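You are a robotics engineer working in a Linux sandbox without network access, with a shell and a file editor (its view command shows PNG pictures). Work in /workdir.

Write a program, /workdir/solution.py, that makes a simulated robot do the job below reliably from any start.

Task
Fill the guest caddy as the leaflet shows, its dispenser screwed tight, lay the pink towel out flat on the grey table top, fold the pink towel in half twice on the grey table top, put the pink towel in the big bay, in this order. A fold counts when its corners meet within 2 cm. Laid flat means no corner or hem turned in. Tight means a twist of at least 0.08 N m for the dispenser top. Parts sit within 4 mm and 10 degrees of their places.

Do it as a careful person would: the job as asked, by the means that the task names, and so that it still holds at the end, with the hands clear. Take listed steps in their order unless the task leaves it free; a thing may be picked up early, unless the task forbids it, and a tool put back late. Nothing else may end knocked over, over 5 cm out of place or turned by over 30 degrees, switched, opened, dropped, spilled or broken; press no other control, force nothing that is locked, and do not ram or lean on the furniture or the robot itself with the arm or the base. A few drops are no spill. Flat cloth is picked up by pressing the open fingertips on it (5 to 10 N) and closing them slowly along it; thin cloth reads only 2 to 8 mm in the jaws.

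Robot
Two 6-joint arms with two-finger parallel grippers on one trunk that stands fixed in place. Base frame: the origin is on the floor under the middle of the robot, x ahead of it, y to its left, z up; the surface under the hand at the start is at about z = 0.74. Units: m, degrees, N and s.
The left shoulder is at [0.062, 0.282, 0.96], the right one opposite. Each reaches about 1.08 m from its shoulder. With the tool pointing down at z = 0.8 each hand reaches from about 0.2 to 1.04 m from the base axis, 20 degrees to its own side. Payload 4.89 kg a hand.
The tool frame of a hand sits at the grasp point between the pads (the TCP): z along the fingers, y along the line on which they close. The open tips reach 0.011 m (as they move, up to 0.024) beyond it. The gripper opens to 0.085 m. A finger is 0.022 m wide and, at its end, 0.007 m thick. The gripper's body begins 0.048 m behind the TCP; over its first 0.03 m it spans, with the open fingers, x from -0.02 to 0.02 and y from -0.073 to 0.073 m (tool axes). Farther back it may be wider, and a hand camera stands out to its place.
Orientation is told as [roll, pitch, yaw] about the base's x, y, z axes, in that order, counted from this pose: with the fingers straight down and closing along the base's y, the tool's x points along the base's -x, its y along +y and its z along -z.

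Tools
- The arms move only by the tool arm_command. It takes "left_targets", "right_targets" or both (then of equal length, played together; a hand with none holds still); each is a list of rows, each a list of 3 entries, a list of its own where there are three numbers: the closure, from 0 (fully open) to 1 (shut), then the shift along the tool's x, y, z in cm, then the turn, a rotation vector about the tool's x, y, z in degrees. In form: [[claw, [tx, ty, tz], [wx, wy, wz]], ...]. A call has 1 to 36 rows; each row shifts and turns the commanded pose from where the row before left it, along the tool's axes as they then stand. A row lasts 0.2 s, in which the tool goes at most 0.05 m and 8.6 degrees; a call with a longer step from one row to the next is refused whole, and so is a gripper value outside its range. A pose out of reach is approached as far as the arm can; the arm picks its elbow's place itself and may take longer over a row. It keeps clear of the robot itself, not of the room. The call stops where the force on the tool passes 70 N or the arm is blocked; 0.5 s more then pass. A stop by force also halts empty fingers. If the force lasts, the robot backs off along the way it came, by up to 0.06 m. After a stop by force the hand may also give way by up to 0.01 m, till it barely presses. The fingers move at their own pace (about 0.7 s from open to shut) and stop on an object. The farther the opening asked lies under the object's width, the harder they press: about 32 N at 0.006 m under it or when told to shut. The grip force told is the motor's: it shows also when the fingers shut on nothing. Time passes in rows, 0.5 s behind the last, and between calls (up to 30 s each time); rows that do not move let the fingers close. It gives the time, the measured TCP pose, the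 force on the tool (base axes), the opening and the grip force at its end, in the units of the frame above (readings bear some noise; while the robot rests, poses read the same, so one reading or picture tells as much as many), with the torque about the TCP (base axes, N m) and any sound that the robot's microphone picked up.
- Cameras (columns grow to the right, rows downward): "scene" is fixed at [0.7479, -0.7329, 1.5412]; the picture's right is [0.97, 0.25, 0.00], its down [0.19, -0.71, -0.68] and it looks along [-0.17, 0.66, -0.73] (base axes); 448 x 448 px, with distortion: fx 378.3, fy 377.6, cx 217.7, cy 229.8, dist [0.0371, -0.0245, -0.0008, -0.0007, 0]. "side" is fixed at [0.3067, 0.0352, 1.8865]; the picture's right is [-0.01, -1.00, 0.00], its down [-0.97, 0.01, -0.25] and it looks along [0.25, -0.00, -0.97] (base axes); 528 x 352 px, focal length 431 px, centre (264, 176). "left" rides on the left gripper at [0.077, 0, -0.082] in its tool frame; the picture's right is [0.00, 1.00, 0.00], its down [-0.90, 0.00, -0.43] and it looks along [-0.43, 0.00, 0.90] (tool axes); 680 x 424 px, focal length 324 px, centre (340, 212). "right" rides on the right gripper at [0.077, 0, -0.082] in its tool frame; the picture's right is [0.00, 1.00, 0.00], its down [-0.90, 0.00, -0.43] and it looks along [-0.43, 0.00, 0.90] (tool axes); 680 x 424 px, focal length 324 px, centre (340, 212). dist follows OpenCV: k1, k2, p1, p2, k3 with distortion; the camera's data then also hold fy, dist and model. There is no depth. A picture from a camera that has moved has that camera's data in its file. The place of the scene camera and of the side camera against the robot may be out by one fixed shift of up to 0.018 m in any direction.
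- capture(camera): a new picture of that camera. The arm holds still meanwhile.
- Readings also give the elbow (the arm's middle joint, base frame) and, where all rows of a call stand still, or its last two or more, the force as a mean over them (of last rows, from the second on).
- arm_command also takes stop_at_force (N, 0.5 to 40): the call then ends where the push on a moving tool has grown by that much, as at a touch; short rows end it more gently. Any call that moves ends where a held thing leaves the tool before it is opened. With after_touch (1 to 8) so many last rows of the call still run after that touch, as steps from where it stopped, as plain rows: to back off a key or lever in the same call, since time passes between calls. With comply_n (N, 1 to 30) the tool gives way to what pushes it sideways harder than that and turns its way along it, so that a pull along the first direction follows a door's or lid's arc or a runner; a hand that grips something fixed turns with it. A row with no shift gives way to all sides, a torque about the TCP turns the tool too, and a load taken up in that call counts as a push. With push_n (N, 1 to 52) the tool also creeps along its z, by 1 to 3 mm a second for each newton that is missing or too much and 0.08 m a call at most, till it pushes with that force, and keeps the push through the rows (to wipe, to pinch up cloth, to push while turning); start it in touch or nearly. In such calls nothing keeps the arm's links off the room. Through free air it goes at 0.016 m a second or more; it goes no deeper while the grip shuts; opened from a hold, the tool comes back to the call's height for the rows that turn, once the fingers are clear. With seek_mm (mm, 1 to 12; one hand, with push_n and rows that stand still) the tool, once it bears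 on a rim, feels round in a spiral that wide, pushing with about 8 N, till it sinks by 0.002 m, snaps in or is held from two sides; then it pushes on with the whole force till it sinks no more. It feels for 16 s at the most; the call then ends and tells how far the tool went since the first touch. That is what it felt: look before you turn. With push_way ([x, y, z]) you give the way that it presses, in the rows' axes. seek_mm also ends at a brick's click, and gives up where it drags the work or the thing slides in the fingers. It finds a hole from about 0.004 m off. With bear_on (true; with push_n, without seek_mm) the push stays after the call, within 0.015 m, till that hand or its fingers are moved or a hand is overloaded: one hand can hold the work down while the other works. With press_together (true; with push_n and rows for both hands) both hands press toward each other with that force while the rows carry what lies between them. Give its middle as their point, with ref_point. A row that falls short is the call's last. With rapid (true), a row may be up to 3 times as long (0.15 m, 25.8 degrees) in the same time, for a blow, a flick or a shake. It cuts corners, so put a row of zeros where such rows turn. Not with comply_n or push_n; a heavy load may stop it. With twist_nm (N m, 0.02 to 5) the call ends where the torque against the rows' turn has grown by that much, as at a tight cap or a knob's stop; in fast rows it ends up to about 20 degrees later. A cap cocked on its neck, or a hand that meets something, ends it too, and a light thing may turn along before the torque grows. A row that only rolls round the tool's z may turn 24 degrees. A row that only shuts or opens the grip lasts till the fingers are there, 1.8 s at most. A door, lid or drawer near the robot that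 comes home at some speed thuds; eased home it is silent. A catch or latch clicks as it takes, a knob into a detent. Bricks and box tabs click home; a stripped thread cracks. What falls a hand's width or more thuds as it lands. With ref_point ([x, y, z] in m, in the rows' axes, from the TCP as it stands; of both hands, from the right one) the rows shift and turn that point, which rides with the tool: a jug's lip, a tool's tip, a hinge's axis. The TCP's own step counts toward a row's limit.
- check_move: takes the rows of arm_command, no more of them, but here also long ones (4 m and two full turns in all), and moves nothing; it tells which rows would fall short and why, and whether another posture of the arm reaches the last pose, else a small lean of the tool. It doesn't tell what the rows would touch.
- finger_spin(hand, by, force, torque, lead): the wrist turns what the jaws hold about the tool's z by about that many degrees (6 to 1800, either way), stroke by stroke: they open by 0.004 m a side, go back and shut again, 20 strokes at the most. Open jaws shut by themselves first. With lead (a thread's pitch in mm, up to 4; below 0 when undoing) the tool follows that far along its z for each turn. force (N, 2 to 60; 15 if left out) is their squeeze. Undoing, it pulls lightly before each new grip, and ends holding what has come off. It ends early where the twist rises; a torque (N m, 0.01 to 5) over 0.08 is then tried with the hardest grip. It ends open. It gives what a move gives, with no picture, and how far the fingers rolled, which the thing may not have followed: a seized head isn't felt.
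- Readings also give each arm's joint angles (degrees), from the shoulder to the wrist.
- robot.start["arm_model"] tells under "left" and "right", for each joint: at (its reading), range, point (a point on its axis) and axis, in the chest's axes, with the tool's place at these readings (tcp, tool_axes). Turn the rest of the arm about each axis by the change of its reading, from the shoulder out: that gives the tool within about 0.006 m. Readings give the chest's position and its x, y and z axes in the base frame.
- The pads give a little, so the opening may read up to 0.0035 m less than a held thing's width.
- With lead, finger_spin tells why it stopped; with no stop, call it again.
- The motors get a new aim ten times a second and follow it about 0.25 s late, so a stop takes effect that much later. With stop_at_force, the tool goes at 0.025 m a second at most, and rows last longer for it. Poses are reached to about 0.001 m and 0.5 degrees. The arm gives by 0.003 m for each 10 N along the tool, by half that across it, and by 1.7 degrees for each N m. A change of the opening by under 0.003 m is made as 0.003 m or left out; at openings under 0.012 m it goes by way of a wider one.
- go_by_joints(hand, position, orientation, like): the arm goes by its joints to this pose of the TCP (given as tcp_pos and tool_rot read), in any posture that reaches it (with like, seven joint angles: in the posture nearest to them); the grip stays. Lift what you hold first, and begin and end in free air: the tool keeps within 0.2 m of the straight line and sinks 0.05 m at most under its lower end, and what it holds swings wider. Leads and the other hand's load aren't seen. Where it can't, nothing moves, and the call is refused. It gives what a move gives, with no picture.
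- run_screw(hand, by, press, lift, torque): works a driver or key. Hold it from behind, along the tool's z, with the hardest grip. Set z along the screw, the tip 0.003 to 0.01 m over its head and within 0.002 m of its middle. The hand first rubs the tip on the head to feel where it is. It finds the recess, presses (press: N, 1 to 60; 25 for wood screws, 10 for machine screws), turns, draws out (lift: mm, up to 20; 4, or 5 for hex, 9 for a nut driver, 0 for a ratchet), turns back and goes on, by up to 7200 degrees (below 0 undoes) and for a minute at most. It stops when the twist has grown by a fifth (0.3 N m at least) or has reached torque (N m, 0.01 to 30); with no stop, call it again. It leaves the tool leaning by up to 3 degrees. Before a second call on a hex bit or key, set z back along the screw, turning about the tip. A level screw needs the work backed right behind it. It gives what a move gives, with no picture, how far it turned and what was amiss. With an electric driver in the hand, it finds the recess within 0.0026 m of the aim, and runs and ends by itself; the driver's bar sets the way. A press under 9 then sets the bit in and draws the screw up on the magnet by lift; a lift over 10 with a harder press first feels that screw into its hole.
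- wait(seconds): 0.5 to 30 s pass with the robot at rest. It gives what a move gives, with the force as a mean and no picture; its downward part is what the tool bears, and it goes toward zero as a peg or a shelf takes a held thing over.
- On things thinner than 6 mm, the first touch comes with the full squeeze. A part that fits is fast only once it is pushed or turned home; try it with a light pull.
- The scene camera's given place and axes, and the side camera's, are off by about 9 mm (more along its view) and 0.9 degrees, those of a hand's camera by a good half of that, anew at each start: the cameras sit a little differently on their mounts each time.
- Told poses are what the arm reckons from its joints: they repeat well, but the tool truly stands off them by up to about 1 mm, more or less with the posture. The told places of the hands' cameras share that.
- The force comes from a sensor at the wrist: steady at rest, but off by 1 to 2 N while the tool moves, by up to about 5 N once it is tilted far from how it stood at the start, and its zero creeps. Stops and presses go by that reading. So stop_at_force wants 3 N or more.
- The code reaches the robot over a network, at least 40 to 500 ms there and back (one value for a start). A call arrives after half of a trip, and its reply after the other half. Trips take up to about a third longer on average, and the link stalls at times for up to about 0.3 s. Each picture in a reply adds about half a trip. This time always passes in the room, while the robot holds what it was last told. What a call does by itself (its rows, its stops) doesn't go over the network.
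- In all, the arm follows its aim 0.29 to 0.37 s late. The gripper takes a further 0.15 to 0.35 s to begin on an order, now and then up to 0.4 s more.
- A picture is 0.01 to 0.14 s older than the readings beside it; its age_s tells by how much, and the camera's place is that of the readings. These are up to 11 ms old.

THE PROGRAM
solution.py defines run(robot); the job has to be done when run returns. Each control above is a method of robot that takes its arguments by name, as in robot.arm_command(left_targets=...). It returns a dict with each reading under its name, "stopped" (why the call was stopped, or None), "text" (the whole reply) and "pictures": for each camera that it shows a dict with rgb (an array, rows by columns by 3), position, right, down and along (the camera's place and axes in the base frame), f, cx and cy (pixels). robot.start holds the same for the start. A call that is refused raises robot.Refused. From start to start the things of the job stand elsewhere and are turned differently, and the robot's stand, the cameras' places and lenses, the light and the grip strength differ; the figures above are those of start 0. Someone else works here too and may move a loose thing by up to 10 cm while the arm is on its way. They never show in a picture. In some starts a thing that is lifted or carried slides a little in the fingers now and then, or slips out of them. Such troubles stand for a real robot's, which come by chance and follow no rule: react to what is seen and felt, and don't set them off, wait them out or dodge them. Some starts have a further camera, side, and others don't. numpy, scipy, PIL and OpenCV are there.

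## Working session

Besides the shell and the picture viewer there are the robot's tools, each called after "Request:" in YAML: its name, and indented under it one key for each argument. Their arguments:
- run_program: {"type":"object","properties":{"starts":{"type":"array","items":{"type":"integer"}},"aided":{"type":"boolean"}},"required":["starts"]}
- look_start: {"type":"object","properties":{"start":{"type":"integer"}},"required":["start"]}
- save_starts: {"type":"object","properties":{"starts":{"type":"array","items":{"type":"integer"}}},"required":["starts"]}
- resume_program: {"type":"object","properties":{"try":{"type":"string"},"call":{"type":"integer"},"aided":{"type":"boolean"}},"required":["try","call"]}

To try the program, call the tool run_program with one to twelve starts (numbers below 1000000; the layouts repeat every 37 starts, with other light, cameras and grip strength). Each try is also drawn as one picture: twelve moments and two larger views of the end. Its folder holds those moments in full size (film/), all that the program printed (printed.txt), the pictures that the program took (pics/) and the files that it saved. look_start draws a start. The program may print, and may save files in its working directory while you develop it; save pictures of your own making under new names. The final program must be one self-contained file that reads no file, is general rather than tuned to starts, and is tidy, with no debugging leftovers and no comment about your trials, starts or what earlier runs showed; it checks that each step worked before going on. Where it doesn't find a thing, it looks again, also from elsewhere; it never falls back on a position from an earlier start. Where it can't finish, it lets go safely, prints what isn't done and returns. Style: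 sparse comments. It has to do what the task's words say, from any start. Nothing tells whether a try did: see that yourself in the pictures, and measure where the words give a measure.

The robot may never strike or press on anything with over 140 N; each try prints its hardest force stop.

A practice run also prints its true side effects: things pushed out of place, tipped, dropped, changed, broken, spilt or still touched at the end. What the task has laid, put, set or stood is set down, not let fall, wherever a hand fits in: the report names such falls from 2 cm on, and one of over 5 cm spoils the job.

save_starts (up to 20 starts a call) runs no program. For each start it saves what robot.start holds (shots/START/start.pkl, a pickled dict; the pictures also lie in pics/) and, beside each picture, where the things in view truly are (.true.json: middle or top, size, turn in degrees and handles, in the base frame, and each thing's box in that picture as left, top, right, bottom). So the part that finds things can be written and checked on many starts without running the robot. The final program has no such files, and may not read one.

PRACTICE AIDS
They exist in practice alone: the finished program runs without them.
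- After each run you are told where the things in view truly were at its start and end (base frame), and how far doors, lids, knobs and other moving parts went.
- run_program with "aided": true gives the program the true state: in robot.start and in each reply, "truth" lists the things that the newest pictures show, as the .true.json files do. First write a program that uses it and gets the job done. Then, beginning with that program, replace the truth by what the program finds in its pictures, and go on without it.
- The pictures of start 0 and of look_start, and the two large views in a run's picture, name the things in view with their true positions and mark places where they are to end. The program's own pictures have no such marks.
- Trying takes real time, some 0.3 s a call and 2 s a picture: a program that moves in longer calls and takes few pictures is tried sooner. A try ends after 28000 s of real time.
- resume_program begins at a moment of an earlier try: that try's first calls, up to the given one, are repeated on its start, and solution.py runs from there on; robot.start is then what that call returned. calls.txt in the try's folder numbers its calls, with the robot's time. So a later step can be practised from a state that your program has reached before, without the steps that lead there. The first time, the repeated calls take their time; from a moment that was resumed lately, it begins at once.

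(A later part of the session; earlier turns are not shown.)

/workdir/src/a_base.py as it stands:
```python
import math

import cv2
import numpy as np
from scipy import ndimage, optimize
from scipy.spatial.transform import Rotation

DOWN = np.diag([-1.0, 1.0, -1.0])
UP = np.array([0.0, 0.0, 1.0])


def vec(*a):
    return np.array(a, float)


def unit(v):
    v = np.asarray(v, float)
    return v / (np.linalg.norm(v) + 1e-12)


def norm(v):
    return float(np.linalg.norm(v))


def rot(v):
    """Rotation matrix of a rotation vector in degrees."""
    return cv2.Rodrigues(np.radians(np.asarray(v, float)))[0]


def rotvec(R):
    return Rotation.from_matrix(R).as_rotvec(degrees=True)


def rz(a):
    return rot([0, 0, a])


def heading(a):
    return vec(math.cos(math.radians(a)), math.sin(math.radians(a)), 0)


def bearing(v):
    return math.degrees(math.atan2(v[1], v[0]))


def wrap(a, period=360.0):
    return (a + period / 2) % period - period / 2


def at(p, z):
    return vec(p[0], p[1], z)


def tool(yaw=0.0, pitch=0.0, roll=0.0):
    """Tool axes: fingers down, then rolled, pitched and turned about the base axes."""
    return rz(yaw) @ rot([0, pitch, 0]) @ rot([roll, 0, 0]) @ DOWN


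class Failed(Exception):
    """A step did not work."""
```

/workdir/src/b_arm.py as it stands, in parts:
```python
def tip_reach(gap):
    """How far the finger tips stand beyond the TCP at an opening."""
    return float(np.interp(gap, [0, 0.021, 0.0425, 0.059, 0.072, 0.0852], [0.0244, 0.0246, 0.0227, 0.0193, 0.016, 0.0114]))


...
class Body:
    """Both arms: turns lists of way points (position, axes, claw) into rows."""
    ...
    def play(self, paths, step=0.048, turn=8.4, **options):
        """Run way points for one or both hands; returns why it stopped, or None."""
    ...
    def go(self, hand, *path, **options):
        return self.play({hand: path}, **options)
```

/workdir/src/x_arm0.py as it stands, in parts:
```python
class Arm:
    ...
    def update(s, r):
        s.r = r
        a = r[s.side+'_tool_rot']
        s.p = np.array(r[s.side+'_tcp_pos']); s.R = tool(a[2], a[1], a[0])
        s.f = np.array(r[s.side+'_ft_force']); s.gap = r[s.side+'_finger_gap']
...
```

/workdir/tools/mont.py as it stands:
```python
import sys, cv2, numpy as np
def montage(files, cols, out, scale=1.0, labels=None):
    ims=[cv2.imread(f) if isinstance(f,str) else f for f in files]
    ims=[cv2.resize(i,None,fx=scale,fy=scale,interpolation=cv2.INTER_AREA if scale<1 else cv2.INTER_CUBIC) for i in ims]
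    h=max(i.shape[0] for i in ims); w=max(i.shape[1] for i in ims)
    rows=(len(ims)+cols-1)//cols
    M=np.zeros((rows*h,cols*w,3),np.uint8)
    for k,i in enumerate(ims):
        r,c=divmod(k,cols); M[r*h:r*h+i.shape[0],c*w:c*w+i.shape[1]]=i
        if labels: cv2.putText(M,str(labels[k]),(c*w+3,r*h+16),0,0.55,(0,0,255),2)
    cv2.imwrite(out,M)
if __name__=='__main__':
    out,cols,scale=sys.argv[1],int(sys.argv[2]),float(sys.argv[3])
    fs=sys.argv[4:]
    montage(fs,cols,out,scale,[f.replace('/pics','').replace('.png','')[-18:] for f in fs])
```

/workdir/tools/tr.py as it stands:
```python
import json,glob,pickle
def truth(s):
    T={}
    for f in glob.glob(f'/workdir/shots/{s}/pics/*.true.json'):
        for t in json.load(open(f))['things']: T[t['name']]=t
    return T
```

View /workdir/v/a.png

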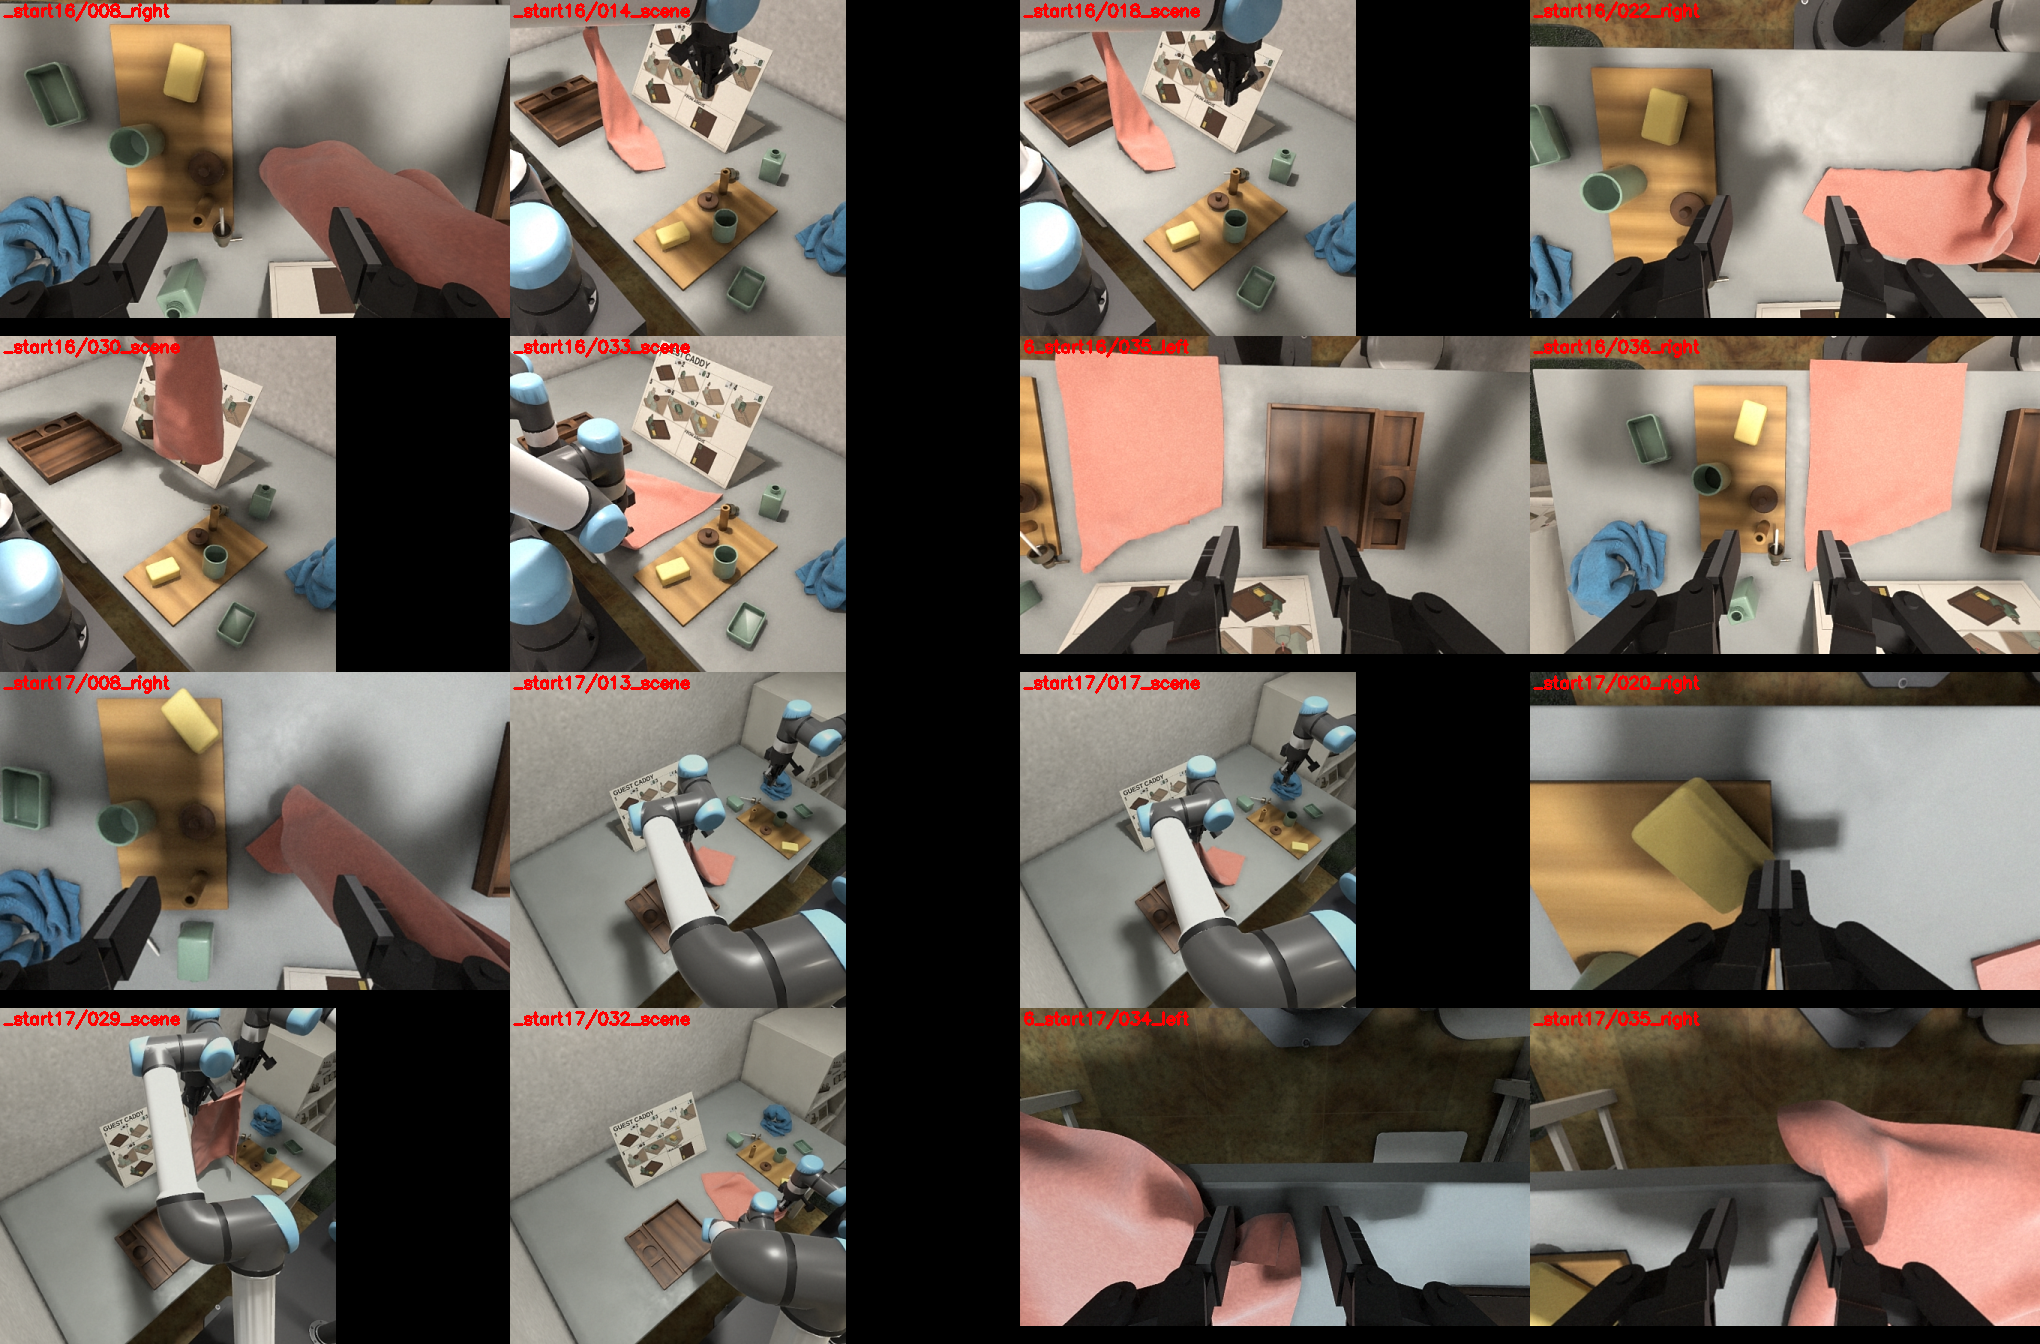

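```bash
cd /workdir; df -h . | tail -1
cat > src/x_dbg.py <<'E'

import time, pickle, os
T0=time.time()
_LOG=open('log.txt','w')
def log(*a):
    print('%4.0f'%(time.time()-T0),*[np.round(x,4) if isinstance(x,(np.ndarray,float)) else x for x in a],file=_LOG,flush=True)
def truth_of(r):
    return {t['name']:t for t in r.get('truth',[])}
def show(B,tag,*hs):
    for h in hs or (B.left,B.right):
        log(tag,h.side,'t',B.reply['time_s'],h.p,B.reply[h.side+'_tool_rot'],'F',h.force,'gap',h.gap,(B.reply['stopped'] or '')[:200])
_N=[0]
def snap(B,cam,tag):
    r=B.robot.capture(camera=cam); p=dict(r['pictures'][cam])
    p['png']=cv2.imencode('.png',p.pop('rgb'))[1]; p['tag']=tag; p['cam']=cam; p['truth']=truth_of(r)
    if cam in('left','right'):
        h=getattr(B,cam); p['tool']=(h.p,h.R,h.gap)
    with open('views.pkl','ab') as f: pickle.dump(p,f)
    return r
def towel(B,cam='scene',tag='towel'):
    t=truth_of(snap(B,cam,tag)).get('pink towel')
    if t is None: return towel(B,'side')
    c=np.array(t['own_corners']); log('  towel',tag,t['own_corners'],t['lies_open'],t['top_z'],'sides',np.round([norm(c[i]-c[i-1]) for i in range(4)],3)); return c
E
cat > src/e2.py <<'E'

def aim(target,R,dist):
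    return np.array(target)-R@vec(-0.43,0,0.903)*dist-R@vec(0.077,0,-0.082)
def run(robot):
    B=Body(robot); L,R=B.left,B.right
    T=truth_of(robot.start); tx,ty,_=T['grey table top']['top']
    def both(l,r,tl,tr):
        P={}
        if l: P[L]=[l]
        if r: P[R]=[r]
        s=B.play(P)
        if s: show(B,'STOP')
        for cam,t,g in (('left',tl,l),('right',tr,r)):
            if g and t: T.update(truth_of(snap(B,cam,t)))
    both((vec(0.50,0.25,1.14),tool(0,15)),(vec(0.50,-0.35,1.14),tool(0,15)),'over','over')
    both((vec(0.68,0.15,1.14),tool(0,10)),(vec(0.66,-0.35,1.14),tool(0,10)),'over','over')
    c=vec(tx-0.2,ty+0.28,0.755); b=vec(tx-0.2,ty-0.35,0.76)
    cal=[(0,20,0.34),(80,10,0.34),(-80,10,0.34),(0,-5,0.32)]
    sur=[((0.1,0.1),0,20),((0.1,-0.1),0,20),((-0.07,-0.1),0,20),((-0.07,0.1),0,20)]
    for (y,p,d),(o,y2,p2) in zip(cal,sur):
        Rl,Rr=tool(y,p),tool(y2,p2)
        both((aim(c+heading(y)*0.04,Rl,d),Rl),(aim(b+vec(o[0]+0.04,o[1],0),Rr,0.33),Rr),'cal','sur')
    both((vec(0.42,ty+0.42,1.1),tool(0)),None,None,None)
    for y,p in ((70,-5),(-70,-5)):
        Rr=tool(y,p); both(None,(aim(b+heading(y)*0.03,Rr,0.38),Rr),None,'obl')
    for n in ('square dispenser bottle','dispenser top','oblong soap holder','yellow guest soap','wooden jar lid'):
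        p=vec(*T[n]['centre'])
        for y in (-35,35):
            both(None,(at(p+heading(y)*0.02,0.93),tool(y)),None,n)
    B.go(R,(vec(tx-0.2,ty-0.2,1.05),tool(30,10)))
    for y,p in ((0,20),(70,0)):
        Rr=tool(y,p); both(None,(aim(c+vec(0.03,-0.12 if y==0 else 0,0),Rr,0.36),Rr),None,'cal')
    if abs(robot.start['right_tcp_pos'][0]-0.6272)<1e-4:
        B.play({L:[(vec(0.5,0.2,0.95),tool(0))],R:[(vec(0.5,-0.4,0.95),tool(0))]})
        def probe(tag,pl,Rl,pr,Rr,pl2,pr2):
            rows=B.rows({L:[(pl,Rl)],R:[(pr,Rr)]},0.3,60); n=len(rows[L])
            L.p,L.R,R.p,R.R,keep=pl,Rl,pr,Rr,(L.p,L.R,R.p,R.R)
            r2=B.rows({L:[(pl2,Rl)],R:[(pr2,Rr)]},0.0051,60)
            L.p,L.R,R.p,R.R=keep
            try:
                r=robot.check_move(left_targets=(rows[L]+r2[L])[:36],right_targets=(rows[R]+r2[R])[:36]); log(tag,'n',n,{k:v for k,v in r.items() if k not in('truth','pictures','text')} if tag=='y0' else '',r['text'][:600])
            except Exception as e: log(tag,e)
        m=vec(0.5,-0.15,0.85)
        for tag,d,Rl,Rr in (('y0',(0,1,0),tool(0),tool(0)),('y90',(0,1,0),tool(-90),tool(90)),('y45',(0,1,0),tool(-45),tool(45)),('yroll',(0,1,0),tool(0,0,-20),tool(0,0,20)),('x0',(1,0,0),tool(0),tool(0)),('x0b',(-1,0,0),tool(0),tool(0)),('xroll',(1,0,0),tool(0,0,-25),tool(0,0,25))):
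            d=vec(*d); probe(tag,m+d*0.15,Rl,m-d*0.15,Rr,m,m)
E
cat src/a_base.py src/b_arm.py src/x_dbg.py src/e2.py > solution.py
```

```text
/dev/vda        252G  1.6G   80G   2% /
```

Request:
run_program:
  starts: [0,1,2,4,12,13,15,17,25,27,28,34]
  aided: true

```text
start 0: the program ran to its end; ended at 67 s after 56 calls; force stops 0; side effects: none; picture: runs/007_start0/film.png
truly, at the start (base frame, m): square dispenser bottle middle [0.683, -0.376, 0.785], turned -3.0 degrees; round guest jar middle [0.5, -0.495, 0.779], turned 90.0 degrees; wooden jar lid middle [0.505, -0.405, 0.763], turned 90.0 degrees; oblong soap holder middle [0.647, -0.462, 0.76], turned 67.0 degrees; yellow guest soap middle [0.636, -0.219, 0.755], turned 144.0 degrees; dispenser top middle [0.429, -0.339, 0.762], turned -3.0 degrees; pink towel middle [0.484, -0.15, 0.76], its own corners [[0.505, -0.271, 0.745], [0.561, -0.171, 0.749], [0.618, -0.049, 0.743], [0.467, -0.234, 0.793]], 30% lying open; grey table top top [0.695, -0.1, 0.74], turned -90.0 degrees; big bay top [0.495, 0.136, 0.746], turned -90.0 degrees; guest caddy middle [0.495, 0.18, 0.755], turned -90.0 degrees; guest set board middle [0.495, -0.45, 0.782], turned -90.0 degrees; caddy leaflet middle [0.873, -0.052, 0.873], turned -87.0 degrees
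truly, at the end (base frame, m): square dispenser bottle middle [0.683, -0.376, 0.785], turned -3.0 degrees; round guest jar middle [0.5, -0.495, 0.779], turned 90.0 degrees; wooden jar lid middle [0.505, -0.405, 0.763], turned 90.0 degrees; oblong soap holder middle [0.647, -0.462, 0.76], turned 67.0 degrees; yellow guest soap middle [0.636, -0.219, 0.755], turned 144.0 degrees; dispenser top middle [0.429, -0.339, 0.762], turned -3.0 degrees; pink towel middle [0.484, -0.15, 0.76], its own corners [[0.505, -0.271, 0.745], [0.561, -0.171, 0.749], [0.618, -0.049, 0.743], [0.467, -0.234, 0.793]], 30% lying open; grey table top top [0.695, -0.1, 0.74], turned -90.0 degrees; big bay top [0.495, 0.136, 0.746], turned -90.0 degrees; guest caddy middle [0.495, 0.18, 0.755], turned -90.0 degrees; guest set board middle [0.495, -0.45, 0.782], turned -90.0 degrees; blue t-shirt middle [0.683, -0.706, 0.772], its own corners (two of the hem, then the upper outer ends) [[0.604, -0.71, 0.741], [0.676, -0.702, 0.741], [0.732, -0.804, 0.741], [0.628, -0.629, 0.741]], the middle of its top edge [0.767, -0.729, 0.745], 21% lying open

start 1: the program ran to its end; ended at 65 s after 48 calls; force stops 0; side effects: none; picture: runs/007_start1/film.png
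truly, at the start (base frame, m): square dispenser bottle middle [0.573, -0.296, 0.765], turned -167.0 degrees; round guest jar middle [0.469, -0.492, 0.779], turned -153.0 degrees; wooden jar lid middle [0.505, -0.405, 0.763], turned 90.0 degrees; oblong soap holder middle [0.454, -0.643, 0.751], turned -38.0 degrees; yellow guest soap middle [0.361, -0.375, 0.764], turned -105.0 degrees; dispenser top middle [0.376, -0.477, 0.768], turned 23.0 degrees; pink towel middle [0.482, -0.168, 0.759], its own corners [[0.51, -0.293, 0.745], [0.602, -0.178, 0.743], [0.604, -0.052, 0.746], [0.474, -0.253, 0.797]], 33% lying open; grey table top top [0.695, -0.1, 0.74], turned -90.0 degrees; big bay top [0.495, 0.136, 0.746], turned -90.0 degrees; caddy leaflet middle [0.8, -0.059, 0.873], turned -90.0 degrees; guest caddy middle [0.495, 0.18, 0.755], turned -90.0 degrees; guest set board middle [0.495, -0.45, 0.782], turned -90.0 degrees
truly, at the end (base frame, m): square dispenser bottle middle [0.573, -0.296, 0.765], turned -167.0 degrees; round guest jar middle [0.469, -0.492, 0.779], turned -153.0 degrees; wooden jar lid middle [0.505, -0.405, 0.763], turned 90.0 degrees; oblong soap holder middle [0.454, -0.643, 0.751], turned -38.0 degrees; yellow guest soap middle [0.361, -0.375, 0.764], turned -105.0 degrees; dispenser top middle [0.376, -0.477, 0.768], turned 23.0 degrees; pink towel middle [0.482, -0.168, 0.759], its own corners [[0.51, -0.293, 0.745], [0.602, -0.178, 0.743], [0.604, -0.052, 0.746], [0.474, -0.253, 0.797]], 33% lying open; grey table top top [0.695, -0.1, 0.74], turned -90.0 degrees; big bay top [0.495, 0.136, 0.746], turned -90.0 degrees; guest caddy middle [0.495, 0.18, 0.755], turned -90.0 degrees; caddy leaflet middle [0.8, -0.059, 0.873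], turned -90.0 degrees

start 2: the program ran to its end; ended at 58 s after 48 calls; force stops 0; side effects: none; picture: runs/007_start2/film.png
truly, at the start (base frame, m): square dispenser bottle middle [0.686, -0.382, 0.794], turned -173.0 degrees; round guest jar middle [0.576, -0.44, 0.779], turned 94.0 degrees; wooden jar lid middle [0.578, -0.333, 0.763], turned -94.0 degrees; oblong soap holder middle [0.434, -0.294, 0.757], turned -173.0 degrees; yellow guest soap middle [0.744, -0.453, 0.762], turned 94.0 degrees; dispenser top middle [0.657, -0.298, 0.764], turned -7.0 degrees; pink towel middle [0.617, -0.16, 0.762], its own corners [[0.657, -0.271, 0.747], [0.696, -0.161, 0.747], [0.711, -0.017, 0.745], [0.602, -0.237, 0.779]], 28% lying open; grey table top top [0.745, -0.05, 0.74], turned -90.0 degrees; big bay top [0.545, 0.186, 0.746], turned -90.0 degrees; guest caddy middle [0.545, 0.23, 0.755], turned -90.0 degrees; guest set board middle [0.568, -0.396, 0.782], turned -86.0 degrees
truly, at the end (base frame, m): square dispenser bottle middle [0.686, -0.382, 0.794], turned -173.0 degrees; round guest jar middle [0.576, -0.44, 0.779], turned 94.0 degrees; wooden jar lid middle [0.578, -0.333, 0.763], turned -94.0 degrees; oblong soap holder middle [0.434, -0.294, 0.757], turned -173.0 degrees; yellow guest soap middle [0.744, -0.453, 0.762], turned 94.0 degrees; dispenser top middle [0.657, -0.298, 0.764], turned -7.0 degrees; pink towel middle [0.617, -0.16, 0.762], its own corners [[0.657, -0.271, 0.747], [0.696, -0.161, 0.747], [0.711, -0.017, 0.745], [0.602, -0.237, 0.779]], 28% lying open; grey table top top [0.745, -0.05, 0.74], turned -90.0 degrees; big bay top [0.545, 0.186, 0.746], turned -90.0 degrees; guest caddy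 middle [0.545, 0.23, 0.755], turned -90.0 degrees

start 4: the program ran to its end; ended at 77 s after 48 calls; force stops 0; side effects: none; picture: runs/007_start4/film.png
truly, at the start (base frame, m): square dispenser bottle middle [0.625, -0.449, 0.79], turned -45.0 degrees; round guest jar middle [0.457, -0.446, 0.779], turned 73.0 degrees; wooden jar lid middle [0.445, -0.364, 0.763], turned 91.0 degrees; oblong soap holder middle [0.551, -0.235, 0.751], turned 115.0 degrees; yellow guest soap middle [0.576, -0.349, 0.764], turned -162.0 degrees; dispenser top middle [0.297, -0.545, 0.762], turned 26.0 degrees; pink towel middle [0.446, -0.097, 0.759], its own corners [[0.485, -0.215, 0.745], [0.53, -0.113, 0.748], [0.56, 0.03, 0.743], [0.443, -0.186, 0.79]], 31% lying open; grey table top top [0.645, -0.05, 0.74], turned -90.0 degrees; big bay top [0.445, 0.186, 0.746], turned -90.0 degrees; guest caddy middle [0.445, 0.23, 0.755], turned -90.0 degrees; caddy leaflet middle [0.794, -0.002, 0.873], turned -92.0 degrees
truly, at the end (base frame, m): square dispenser bottle middle [0.625, -0.449, 0.79], turned -45.0 degrees; round guest jar middle [0.457, -0.446, 0.779], turned 73.0 degrees; wooden jar lid middle [0.445, -0.364, 0.763], turned 91.0 degrees; oblong soap holder middle [0.551, -0.235, 0.751], turned 115.0 degrees; yellow guest soap middle [0.576, -0.349, 0.764], turned -162.0 degrees; dispenser top middle [0.297, -0.545, 0.762], turned 26.0 degrees; pink towel middle [0.446, -0.097, 0.759], its own corners [[0.485, -0.215, 0.745], [0.53, -0.113, 0.748], [0.56, 0.03, 0.743], [0.443, -0.186, 0.79]], 31% lying open; grey table top top [0.645, -0.05, 0.74], turned -90.0 degrees; big bay top [0.445, 0.186, 0.746], turned -90.0 degrees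; guest caddy middle [0.445, 0.23, 0.755], turned -90.0 degrees; caddy leaflet middle [0.794, -0.002, 0.873], turned -92.0 degrees

start 12: the program ran to its end; ended at 67 s after 48 calls; force stops 0; side effects: none; picture: runs/007_start12/film.png
truly, at the start (base frame, m): square dispenser bottle middle [0.274, -0.206, 0.785], turned -99.0 degrees; round guest jar middle [0.405, -0.447, 0.779], turned 90.0 degrees; wooden jar lid middle [0.375, -0.367, 0.763], turned -56.0 degrees; oblong soap holder middle [0.301, -0.519, 0.757], turned -149.0 degrees; yellow guest soap middle [0.536, -0.492, 0.763], turned 63.0 degrees; dispenser top middle [0.522, -0.337, 0.774], turned 132.0 degrees; pink towel middle [0.44, -0.176, 0.758], its own corners [[0.48, -0.292, 0.745], [0.525, -0.189, 0.749], [0.542, -0.036, 0.746], [0.445, -0.259, 0.798]], 32% lying open; grey table top top [0.595, -0.05, 0.74], turned -90.0 degrees; big bay top [0.395, 0.186, 0.746], turned -90.0 degrees; caddy leaflet middle [0.752, -0.09, 0.873], turned -96.0 degrees; guest caddy middle [0.395, 0.23, 0.755], turned -90.0 degrees
truly, at the end (base frame, m): square dispenser bottle middle [0.274, -0.206, 0.785], turned -99.0 degrees; round guest jar middle [0.405, -0.447, 0.779], turned 90.0 degrees; wooden jar lid middle [0.375, -0.367, 0.763], turned -56.0 degrees; oblong soap holder middle [0.301, -0.519, 0.757], turned -149.0 degrees; yellow guest soap middle [0.536, -0.492, 0.763], turned 63.0 degrees; dispenser top middle [0.522, -0.337, 0.774], turned 132.0 degrees; pink towel middle [0.44, -0.176, 0.758], its own corners [[0.48, -0.292, 0.745], [0.525, -0.189, 0.749], [0.542, -0.036, 0.746], [0.445, -0.259, 0.798]], 32% lying open; grey table top top [0.595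, -0.05, 0.74], turned -90.0 degrees; big bay top [0.395, 0.186, 0.746], turned -90.0 degrees; guest caddy middle [0.395, 0.23, 0.755], turned -90.0 degrees

start 13: the program ran to its end; ended at 70 s after 48 calls; force stops 0; side effects: none; picture: runs/007_start13/film.png
truly, at the start (base frame, m): square dispenser bottle middle [0.58, -0.515, 0.79], turned 12.0 degrees; round guest jar middle [0.45, -0.445, 0.779], turned 90.0 degrees; wooden jar lid middle [0.455, -0.355, 0.763], turned 90.0 degrees; oblong soap holder middle [0.323, -0.515, 0.756], turned -116.0 degrees; yellow guest soap middle [0.335, -0.171, 0.755], turned -117.0 degrees; dispenser top middle [0.611, -0.381, 0.768], turned -122.0 degrees; pink towel middle [0.477, -0.095, 0.76], its own corners [[0.526, -0.211, 0.745], [0.56, -0.111, 0.752], [0.578, 0.04, 0.744], [0.48, -0.183, 0.801]], 30% lying open; grey table top top [0.645, -0.05, 0.74], turned -90.0 degrees; big bay top [0.445, 0.186, 0.746], turned -90.0 degrees; guest caddy middle [0.445, 0.23, 0.755], turned -90.0 degrees; caddy leaflet middle [0.809, -0.077, 0.873], turned -105.0 degrees
truly, at the end (base frame, m): square dispenser bottle middle [0.58, -0.515, 0.79], turned 12.0 degrees; round guest jar middle [0.45, -0.445, 0.779], turned 90.0 degrees; wooden jar lid middle [0.455, -0.355, 0.763], turned 90.0 degrees; oblong soap holder middle [0.323, -0.515, 0.756], turned -116.0 degrees; yellow guest soap middle [0.335, -0.171, 0.755], turned -117.0 degrees; dispenser top middle [0.611, -0.381, 0.768], turned -122.0 degrees; pink towel middle [0.477, -0.095, 0.76], its own corners [[0.526, -0.211, 0.745], [0.56, -0.111, 0.752], [0.578, 0.04, 0.744], [0.48, -0.183, 0.801]], 30% lying open; grey table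 top top [0.645, -0.05, 0.74], turned -90.0 degrees; big bay top [0.445, 0.186, 0.746], turned -90.0 degrees; guest caddy middle [0.445, 0.23, 0.755], turned -90.0 degrees

start 15: the program ran to its end; ended at 65 s after 48 calls; force stops 0; side effects: none; picture: runs/007_start15/film.png
truly, at the start (base frame, m): square dispenser bottle middle [0.774, -0.26, 0.765], turned 51.0 degrees; round guest jar middle [0.607, -0.434, 0.779], turned 88.0 degrees; wooden jar lid middle [0.642, -0.331, 0.763], turned 149.0 degrees; oblong soap holder middle [0.472, -0.478, 0.759], turned 33.0 degrees; yellow guest soap middle [0.456, -0.321, 0.764], turned 37.0 degrees; dispenser top middle [0.54, -0.264, 0.762], turned -13.0 degrees; pink towel middle [0.641, -0.139, 0.761], its own corners [[0.694, -0.251, 0.746], [0.717, -0.133, 0.748], [0.725, 0.008, 0.745], [0.682, -0.224, 0.787]], 29% lying open; grey table top top [0.795, -0.05, 0.74], turned -90.0 degrees; big bay top [0.595, 0.186, 0.746], turned -90.0 degrees; guest caddy middle [0.595, 0.23, 0.755], turned -90.0 degrees; guest set board middle [0.603, -0.389, 0.782], turned -92.0 degrees; caddy leaflet middle [0.892, -0.01, 0.873], turned -96.0 degrees
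truly, at the end (base frame, m): square dispenser bottle middle [0.774, -0.26, 0.765], turned 51.0 degrees; round guest jar middle [0.607, -0.434, 0.779], turned 88.0 degrees; wooden jar lid middle [0.642, -0.331, 0.763], turned 149.0 degrees; oblong soap holder middle [0.472, -0.478, 0.759], turned 33.0 degrees; yellow guest soap middle [0.456, -0.321, 0.764], turned 37.0 degrees; dispenser top middle [0.54, -0.264, 0.762], turned -13.0 degrees; pink towel middle [0.641, -0.139, 0.761], its own corners [[0.694, -0.251, 0.746], [0.717, -0.133, 0.748], [0.725, 0.008, 0.745], [0.682, -0.224, 0.787]], 29% lying open; grey table top top [0.795, -0.05, 0.74], turned -90.0 degrees; big bay top [0.595, 0.186, 0.746], turned -90.0 degrees; guest caddy middle [0.595, 0.23, 0.755], turned -90.0 degrees; caddy leaflet middle [0.892, -0.01, 0.873], turned -96.0 degrees

start 17: the program ran to its end; ended at 67 s after 48 calls; force stops 0; side effects: none; picture: runs/007_start17/film.png
truly, at the start (base frame, m): square dispenser bottle middle [0.724, -0.418, 0.765], turned -95.0 degrees; round guest jar middle [0.5, -0.495, 0.779], turned 90.0 degrees; wooden jar lid middle [0.505, -0.405, 0.763], turned 90.0 degrees; oblong soap holder middle [0.47, -0.654, 0.751], turned 77.0 degrees; yellow guest soap middle [0.37, -0.403, 0.764], turned -51.0 degrees; dispenser top middle [0.696, -0.515, 0.754], turned -3.0 degrees; pink towel middle [0.528, -0.225, 0.759], its own corners [[0.567, -0.34, 0.745], [0.612, -0.237, 0.751], [0.643, -0.104, 0.743], [0.534, -0.307, 0.8]], 30% lying open; grey table top top [0.695, -0.1, 0.74], turned -90.0 degrees; big bay top [0.495, 0.136, 0.746], turned -90.0 degrees; guest caddy middle [0.495, 0.18, 0.755], turned -90.0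 degrees; guest set board middle [0.495, -0.45, 0.782], turned -90.0 degrees; blue t-shirt middle [0.683, -0.706, 0.772], its own corners (two of the hem, then the upper outer ends) [[0.604, -0.71, 0.741], [0.676, -0.702, 0.741], [0.732, -0.804, 0.741], [0.628, -0.629, 0.741]], the middle of its top edge [0.767, -0.729, 0.745], 21% lying open
truly, at the end (base frame, m): square dispenser bottle middle [0.724, -0.418, 0.765], turned -95.0 degrees; round guest jar middle [0.5, -0.495, 0.779], turned 90.0 degrees; wooden jar lid middle [0.505, -0.405, 0.763], turned 90.0 degrees; oblong soap holder middle [0.47, -0.654, 0.751], turned 77.0 degrees; yellow guest soap middle [0.37, -0.403, 0.764], turned -51.0 degrees; dispenser top middle [0.696, -0.515, 0.754], turned -3.0 degrees; pink towel middle [0.528, -0.225, 0.759], its own corners [[0.567, -0.34, 0.745], [0.612, -0.237, 0.751], [0.643, -0.104, 0.743], [0.534, -0.307, 0.8]], 30% lying open; grey table top top [0.695, -0.1, 0.74], turned -90.0 degrees; big bay top [0.495, 0.136, 0.746], turned -90.0 degrees; guest caddy middle [0.495, 0.18, 0.755], turned -90.0 degrees

start 25: the program ran to its end; ended at 60 s after 48 calls; force stops 0; side effects: none; picture: runs/007_start25/film.png
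truly, at the start (base frame, m): square dispenser bottle middle [0.335, -0.175, 0.785], turned 117.0 degrees; round guest jar middle [0.438, -0.442, 0.779], turned 92.0 degrees; wooden jar lid middle [0.439, -0.352, 0.763], turned 92.0 degrees; oblong soap holder middle [0.589, -0.44, 0.76], turned -179.0 degrees; yellow guest soap middle [0.369, -0.585, 0.755], turned -85.0 degrees; dispenser top middle [0.332, -0.318, 0.767], turned 94.0 degrees; pink towel middle [0.491, -0.138, 0.76], its own corners [[0.542, -0.249, 0.746], [0.569, -0.13, 0.747], [0.569, 0.015, 0.746], [0.511, -0.218, 0.781]], 30% lying open; grey table top top [0.645, -0.05, 0.74], turned -90.0 degrees; big bay top [0.445, 0.186, 0.746], turned -90.0 degrees; caddy leaflet middle [0.754, -0.053, 0.873], turned -87.0 degrees; guest caddy middle [0.445, 0.23, 0.755], turned -90.0 degrees; guest set board middle [0.431, -0.398, 0.782], turned -88.0 degrees
truly, at the end (base frame, m): square dispenser bottle middle [0.335, -0.175, 0.785], turned 117.0 degrees; round guest jar middle [0.438, -0.442, 0.779], turned 92.0 degrees; wooden jar lid middle [0.439, -0.352, 0.763], turned 92.0 degrees; oblong soap holder middle [0.589, -0.44, 0.76], turned -179.0 degrees; yellow guest soap middle [0.369, -0.585, 0.755], turned -85.0 degrees; dispenser top middle [0.332, -0.318, 0.767], turned 94.0 degrees; pink towel middle [0.491, -0.138, 0.76], its own corners [[0.542, -0.249, 0.746], [0.569, -0.13, 0.747], [0.569, 0.015, 0.746], [0.511, -0.218, 0.781]], 30% lying open; grey table top top [0.645, -0.05, 0.74], turned -90.0 degrees; big bay top [0.445, 0.186, 0.746], turned -90.0 degrees; guest caddy middle [0.445, 0.23, 0.755], turned -90.0 degrees; caddy leaflet middle [0.754, -0.053, 0.873], turned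 -87.0 degrees

start 27: the program ran to its end; ended at 64 s after 48 calls; force stops 0; side effects: none; picture: runs/007_start27/film.png
truly, at the start (base frame, m): square dispenser bottle middle [0.615, -0.616, 0.768], turned -84.0 degrees; round guest jar middle [0.527, -0.498, 0.779], turned 93.0 degrees; wooden jar lid middle [0.528, -0.408, 0.763], turned 93.0 degrees; oblong soap holder middle [0.649, -0.349, 0.758], turned 30.0 degrees; yellow guest soap middle [0.344, -0.408, 0.761], turned -9.0 degrees; dispenser top middle [0.692, -0.511, 0.762], turned -54.0 degrees; pink towel middle [0.513, -0.234, 0.759], its own corners [[0.543, -0.357, 0.746], [0.634, -0.242, 0.743], [0.63, -0.112, 0.746], [0.504, -0.318, 0.795]], 33% lying open; grey table top top [0.695, -0.1, 0.74], turned -90.0 degrees; big bay top [0.495, 0.136, 0.746], turned -90.0 degrees; caddy leaflet middle [0.864, -0.122, 0.873], turned -96.0 degrees; guest caddy middle [0.495, 0.18, 0.755], turned -90.0 degrees; guest set board middle [0.52, -0.453, 0.782], turned -87.0 degrees
truly, at the end (base frame, m): square dispenser bottle middle [0.615, -0.616, 0.768], turned -84.0 degrees; round guest jar middle [0.527, -0.498, 0.779], turned 93.0 degrees; wooden jar lid middle [0.528, -0.408, 0.763], turned 93.0 degrees; oblong soap holder middle [0.649, -0.349, 0.758], turned 30.0 degrees; yellow guest soap middle [0.344, -0.408, 0.761], turned -9.0 degrees; dispenser top middle [0.692, -0.511, 0.762], turned -54.0 degrees; pink towel middle [0.513, -0.234, 0.759], its own corners [[0.543, -0.357, 0.746], [0.634, -0.242, 0.743], [0.63, -0.112, 0.746], [0.504, -0.318, 0.795]], 33% lying open; grey table top top [0.695, -0.1, 0.74], turned -90.0 degrees; big bay top [0.495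, 0.136, 0.746], turned -90.0 degrees; guest caddy middle [0.495, 0.18, 0.755], turned -90.0 degrees

start 28: the program ran to its end; ended at 61 s after 48 calls; force stops 0; side effects: none; picture: runs/007_start28/film.png
truly, at the start (base frame, m): square dispenser bottle middle [0.594, -0.492, 0.789], turned -135.0 degrees; round guest jar middle [0.4, -0.495, 0.779], turned 90.0 degrees; wooden jar lid middle [0.421, -0.418, 0.763], turned 17.0 degrees; oblong soap holder middle [0.285, -0.523, 0.76], turned 35.0 degrees; yellow guest soap middle [0.322, -0.35, 0.761], turned 66.0 degrees; dispenser top middle [0.423, -0.319, 0.762], turned 158.0 degrees; pink towel middle [0.352, -0.185, 0.761], its own corners [[0.404, -0.294, 0.746], [0.43, -0.177, 0.747], [0.433, -0.038, 0.744], [0.38, -0.277, 0.79]], 29% lying open; grey table top top [0.595, -0.1, 0.74], turned -90.0 degrees; big bay top [0.395, 0.136, 0.746], turned -90.0 degrees; caddy leaflet middle [0.717, -0.079, 0.873], turned -108.0 degrees; guest caddy middle [0.395, 0.18, 0.755], turned -90.0 degrees
truly, at the end (base frame, m): square dispenser bottle middle [0.594, -0.492, 0.789], turned -135.0 degrees; round guest jar middle [0.4, -0.495, 0.779], turned 90.0 degrees; wooden jar lid middle [0.421, -0.418, 0.763], turned 17.0 degrees; oblong soap holder middle [0.285, -0.523, 0.76], turned 35.0 degrees; yellow guest soap middle [0.322, -0.35, 0.761], turned 66.0 degrees; dispenser top middle [0.423, -0.319, 0.762], turned 158.0 degrees; pink towel middle [0.352, -0.185, 0.761], its own corners [[0.404, -0.294, 0.746], [0.43, -0.177, 0.747], [0.433, -0.038, 0.744], [0.38, -0.277, 0.79]], 29% lying open; grey table top top [0.595, -0.1, 0.74], turned -90.0 degrees; big bay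 top [0.395, 0.136, 0.746], turned -90.0 degrees; guest caddy middle [0.395, 0.18, 0.755], turned -90.0 degrees; caddy leaflet middle [0.717, -0.079, 0.873], turned -108.0 degrees

start 34: the program ran to its end; ended at 62 s after 48 calls; force stops 0; side effects: none; picture: runs/007_start34/film.png
truly, at the start (base frame, m): square dispenser bottle middle [0.553, -0.558, 0.789], turned -66.0 degrees; round guest jar middle [0.417, -0.484, 0.779], turned 91.0 degrees; wooden jar lid middle [0.428, -0.404, 0.763], turned 69.0 degrees; oblong soap holder middle [0.307, -0.555, 0.757], turned -28.0 degrees; yellow guest soap middle [0.569, -0.32, 0.76], turned -148.0 degrees; dispenser top middle [0.333, -0.304, 0.759], turned 93.0 degrees; pink towel middle [0.411, -0.194, 0.761], its own corners [[0.462, -0.308, 0.746], [0.491, -0.186, 0.748], [0.503, -0.048, 0.745], [0.43, -0.282, 0.794]], 29% lying open; grey table top top [0.595, -0.1, 0.74], turned -90.0 degrees; big bay top [0.395, 0.136, 0.746], turned -90.0 degrees; guest caddy middle [0.395, 0.18, 0.755], turned -90.0 degrees; caddy leaflet middle [0.769, -0.098, 0.873], turned -95.0 degrees; guest set board middle [0.412, -0.439, 0.782], turned -89.0 degrees
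truly, at the end (base frame, m): square dispenser bottle middle [0.553, -0.558, 0.789], turned -66.0 degrees; round guest jar middle [0.417, -0.484, 0.779], turned 91.0 degrees; wooden jar lid middle [0.428, -0.404, 0.763], turned 69.0 degrees; oblong soap holder middle [0.307, -0.555, 0.757], turned -28.0 degrees; yellow guest soap middle [0.569, -0.32, 0.76], turned -148.0 degrees; dispenser top middle [0.333, -0.304, 0.759], turned 93.0 degrees; pink towel middle [0.411, -0.194, 0.761], its own corners [[0.462, -0.308, 0.746], [0.491, -0.186, 0.748], [0.503, -0.048, 0.745], [0.43, -0.282, 0.794]], 29% lying open; grey table top top [0.595, -0.1, 0.74], turned -90.0 degrees; big bay top [0.395, 0.136, 0.746], turned -90.0 degrees; guest caddy middle [0.395, 0.18, 0.755], turned -90.0 degrees
```

```bash
cd /workdir; ls runs/007_start0; cat runs/007_start0/log.txt | cut -c1-700; grep -h STOP runs/007_*/log.txt | cut -c1-330 | head
```

```text
calls.txt
film
film.png
log.txt
pics
printed.txt
solution.py
views.pkl
 398 y0 n 1 {'stopped': None, 'every row is in reach': ''} every row is in reach
 399 y90 n 2  every row is in reach
 399 y45 n 1  every row is in reach
 400 yroll n 1  every row is in reach
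 401 x0 n 2  every row is in reach
 402 x0b n 2  every row is in reach
 403 xroll n 2  every row is in reach
```

```bash
cd /workdir
cat > tools/data.py <<'E'
import pickle, cv2, numpy as np, glob
def load(run):
    out=[]
    with open(f'/workdir/runs/{run}/views.pkl','rb') as f:
        while True:
            try: p=pickle.load(f)
            except EOFError: break
            p['rgb']=cv2.imdecode(p.pop('png'),1); out.append(p)
    return out
def bgr(p): return np.ascontiguousarray(p['rgb'][...,::-1])
def alltruth(V):
    T={}
    for v in V: T.update(v['truth'])
    return T
S7=[0,1,2,4,12,13,15,17,25,27,28,34]
E
python3 - <<'E'
import sys; sys.path.insert(0,'tools')
from data import *; from mont import montage
ims=[];lab=[]
for s in S7:
    V=load(f'007_start{s}')
    v=[v for v in V if v['tag']=='sur'][1]; ims.append(bgr(v)); lab.append(s)
montage(ims,3,'v/a.png',0.85,lab)
E
```

```text
(no output)
```

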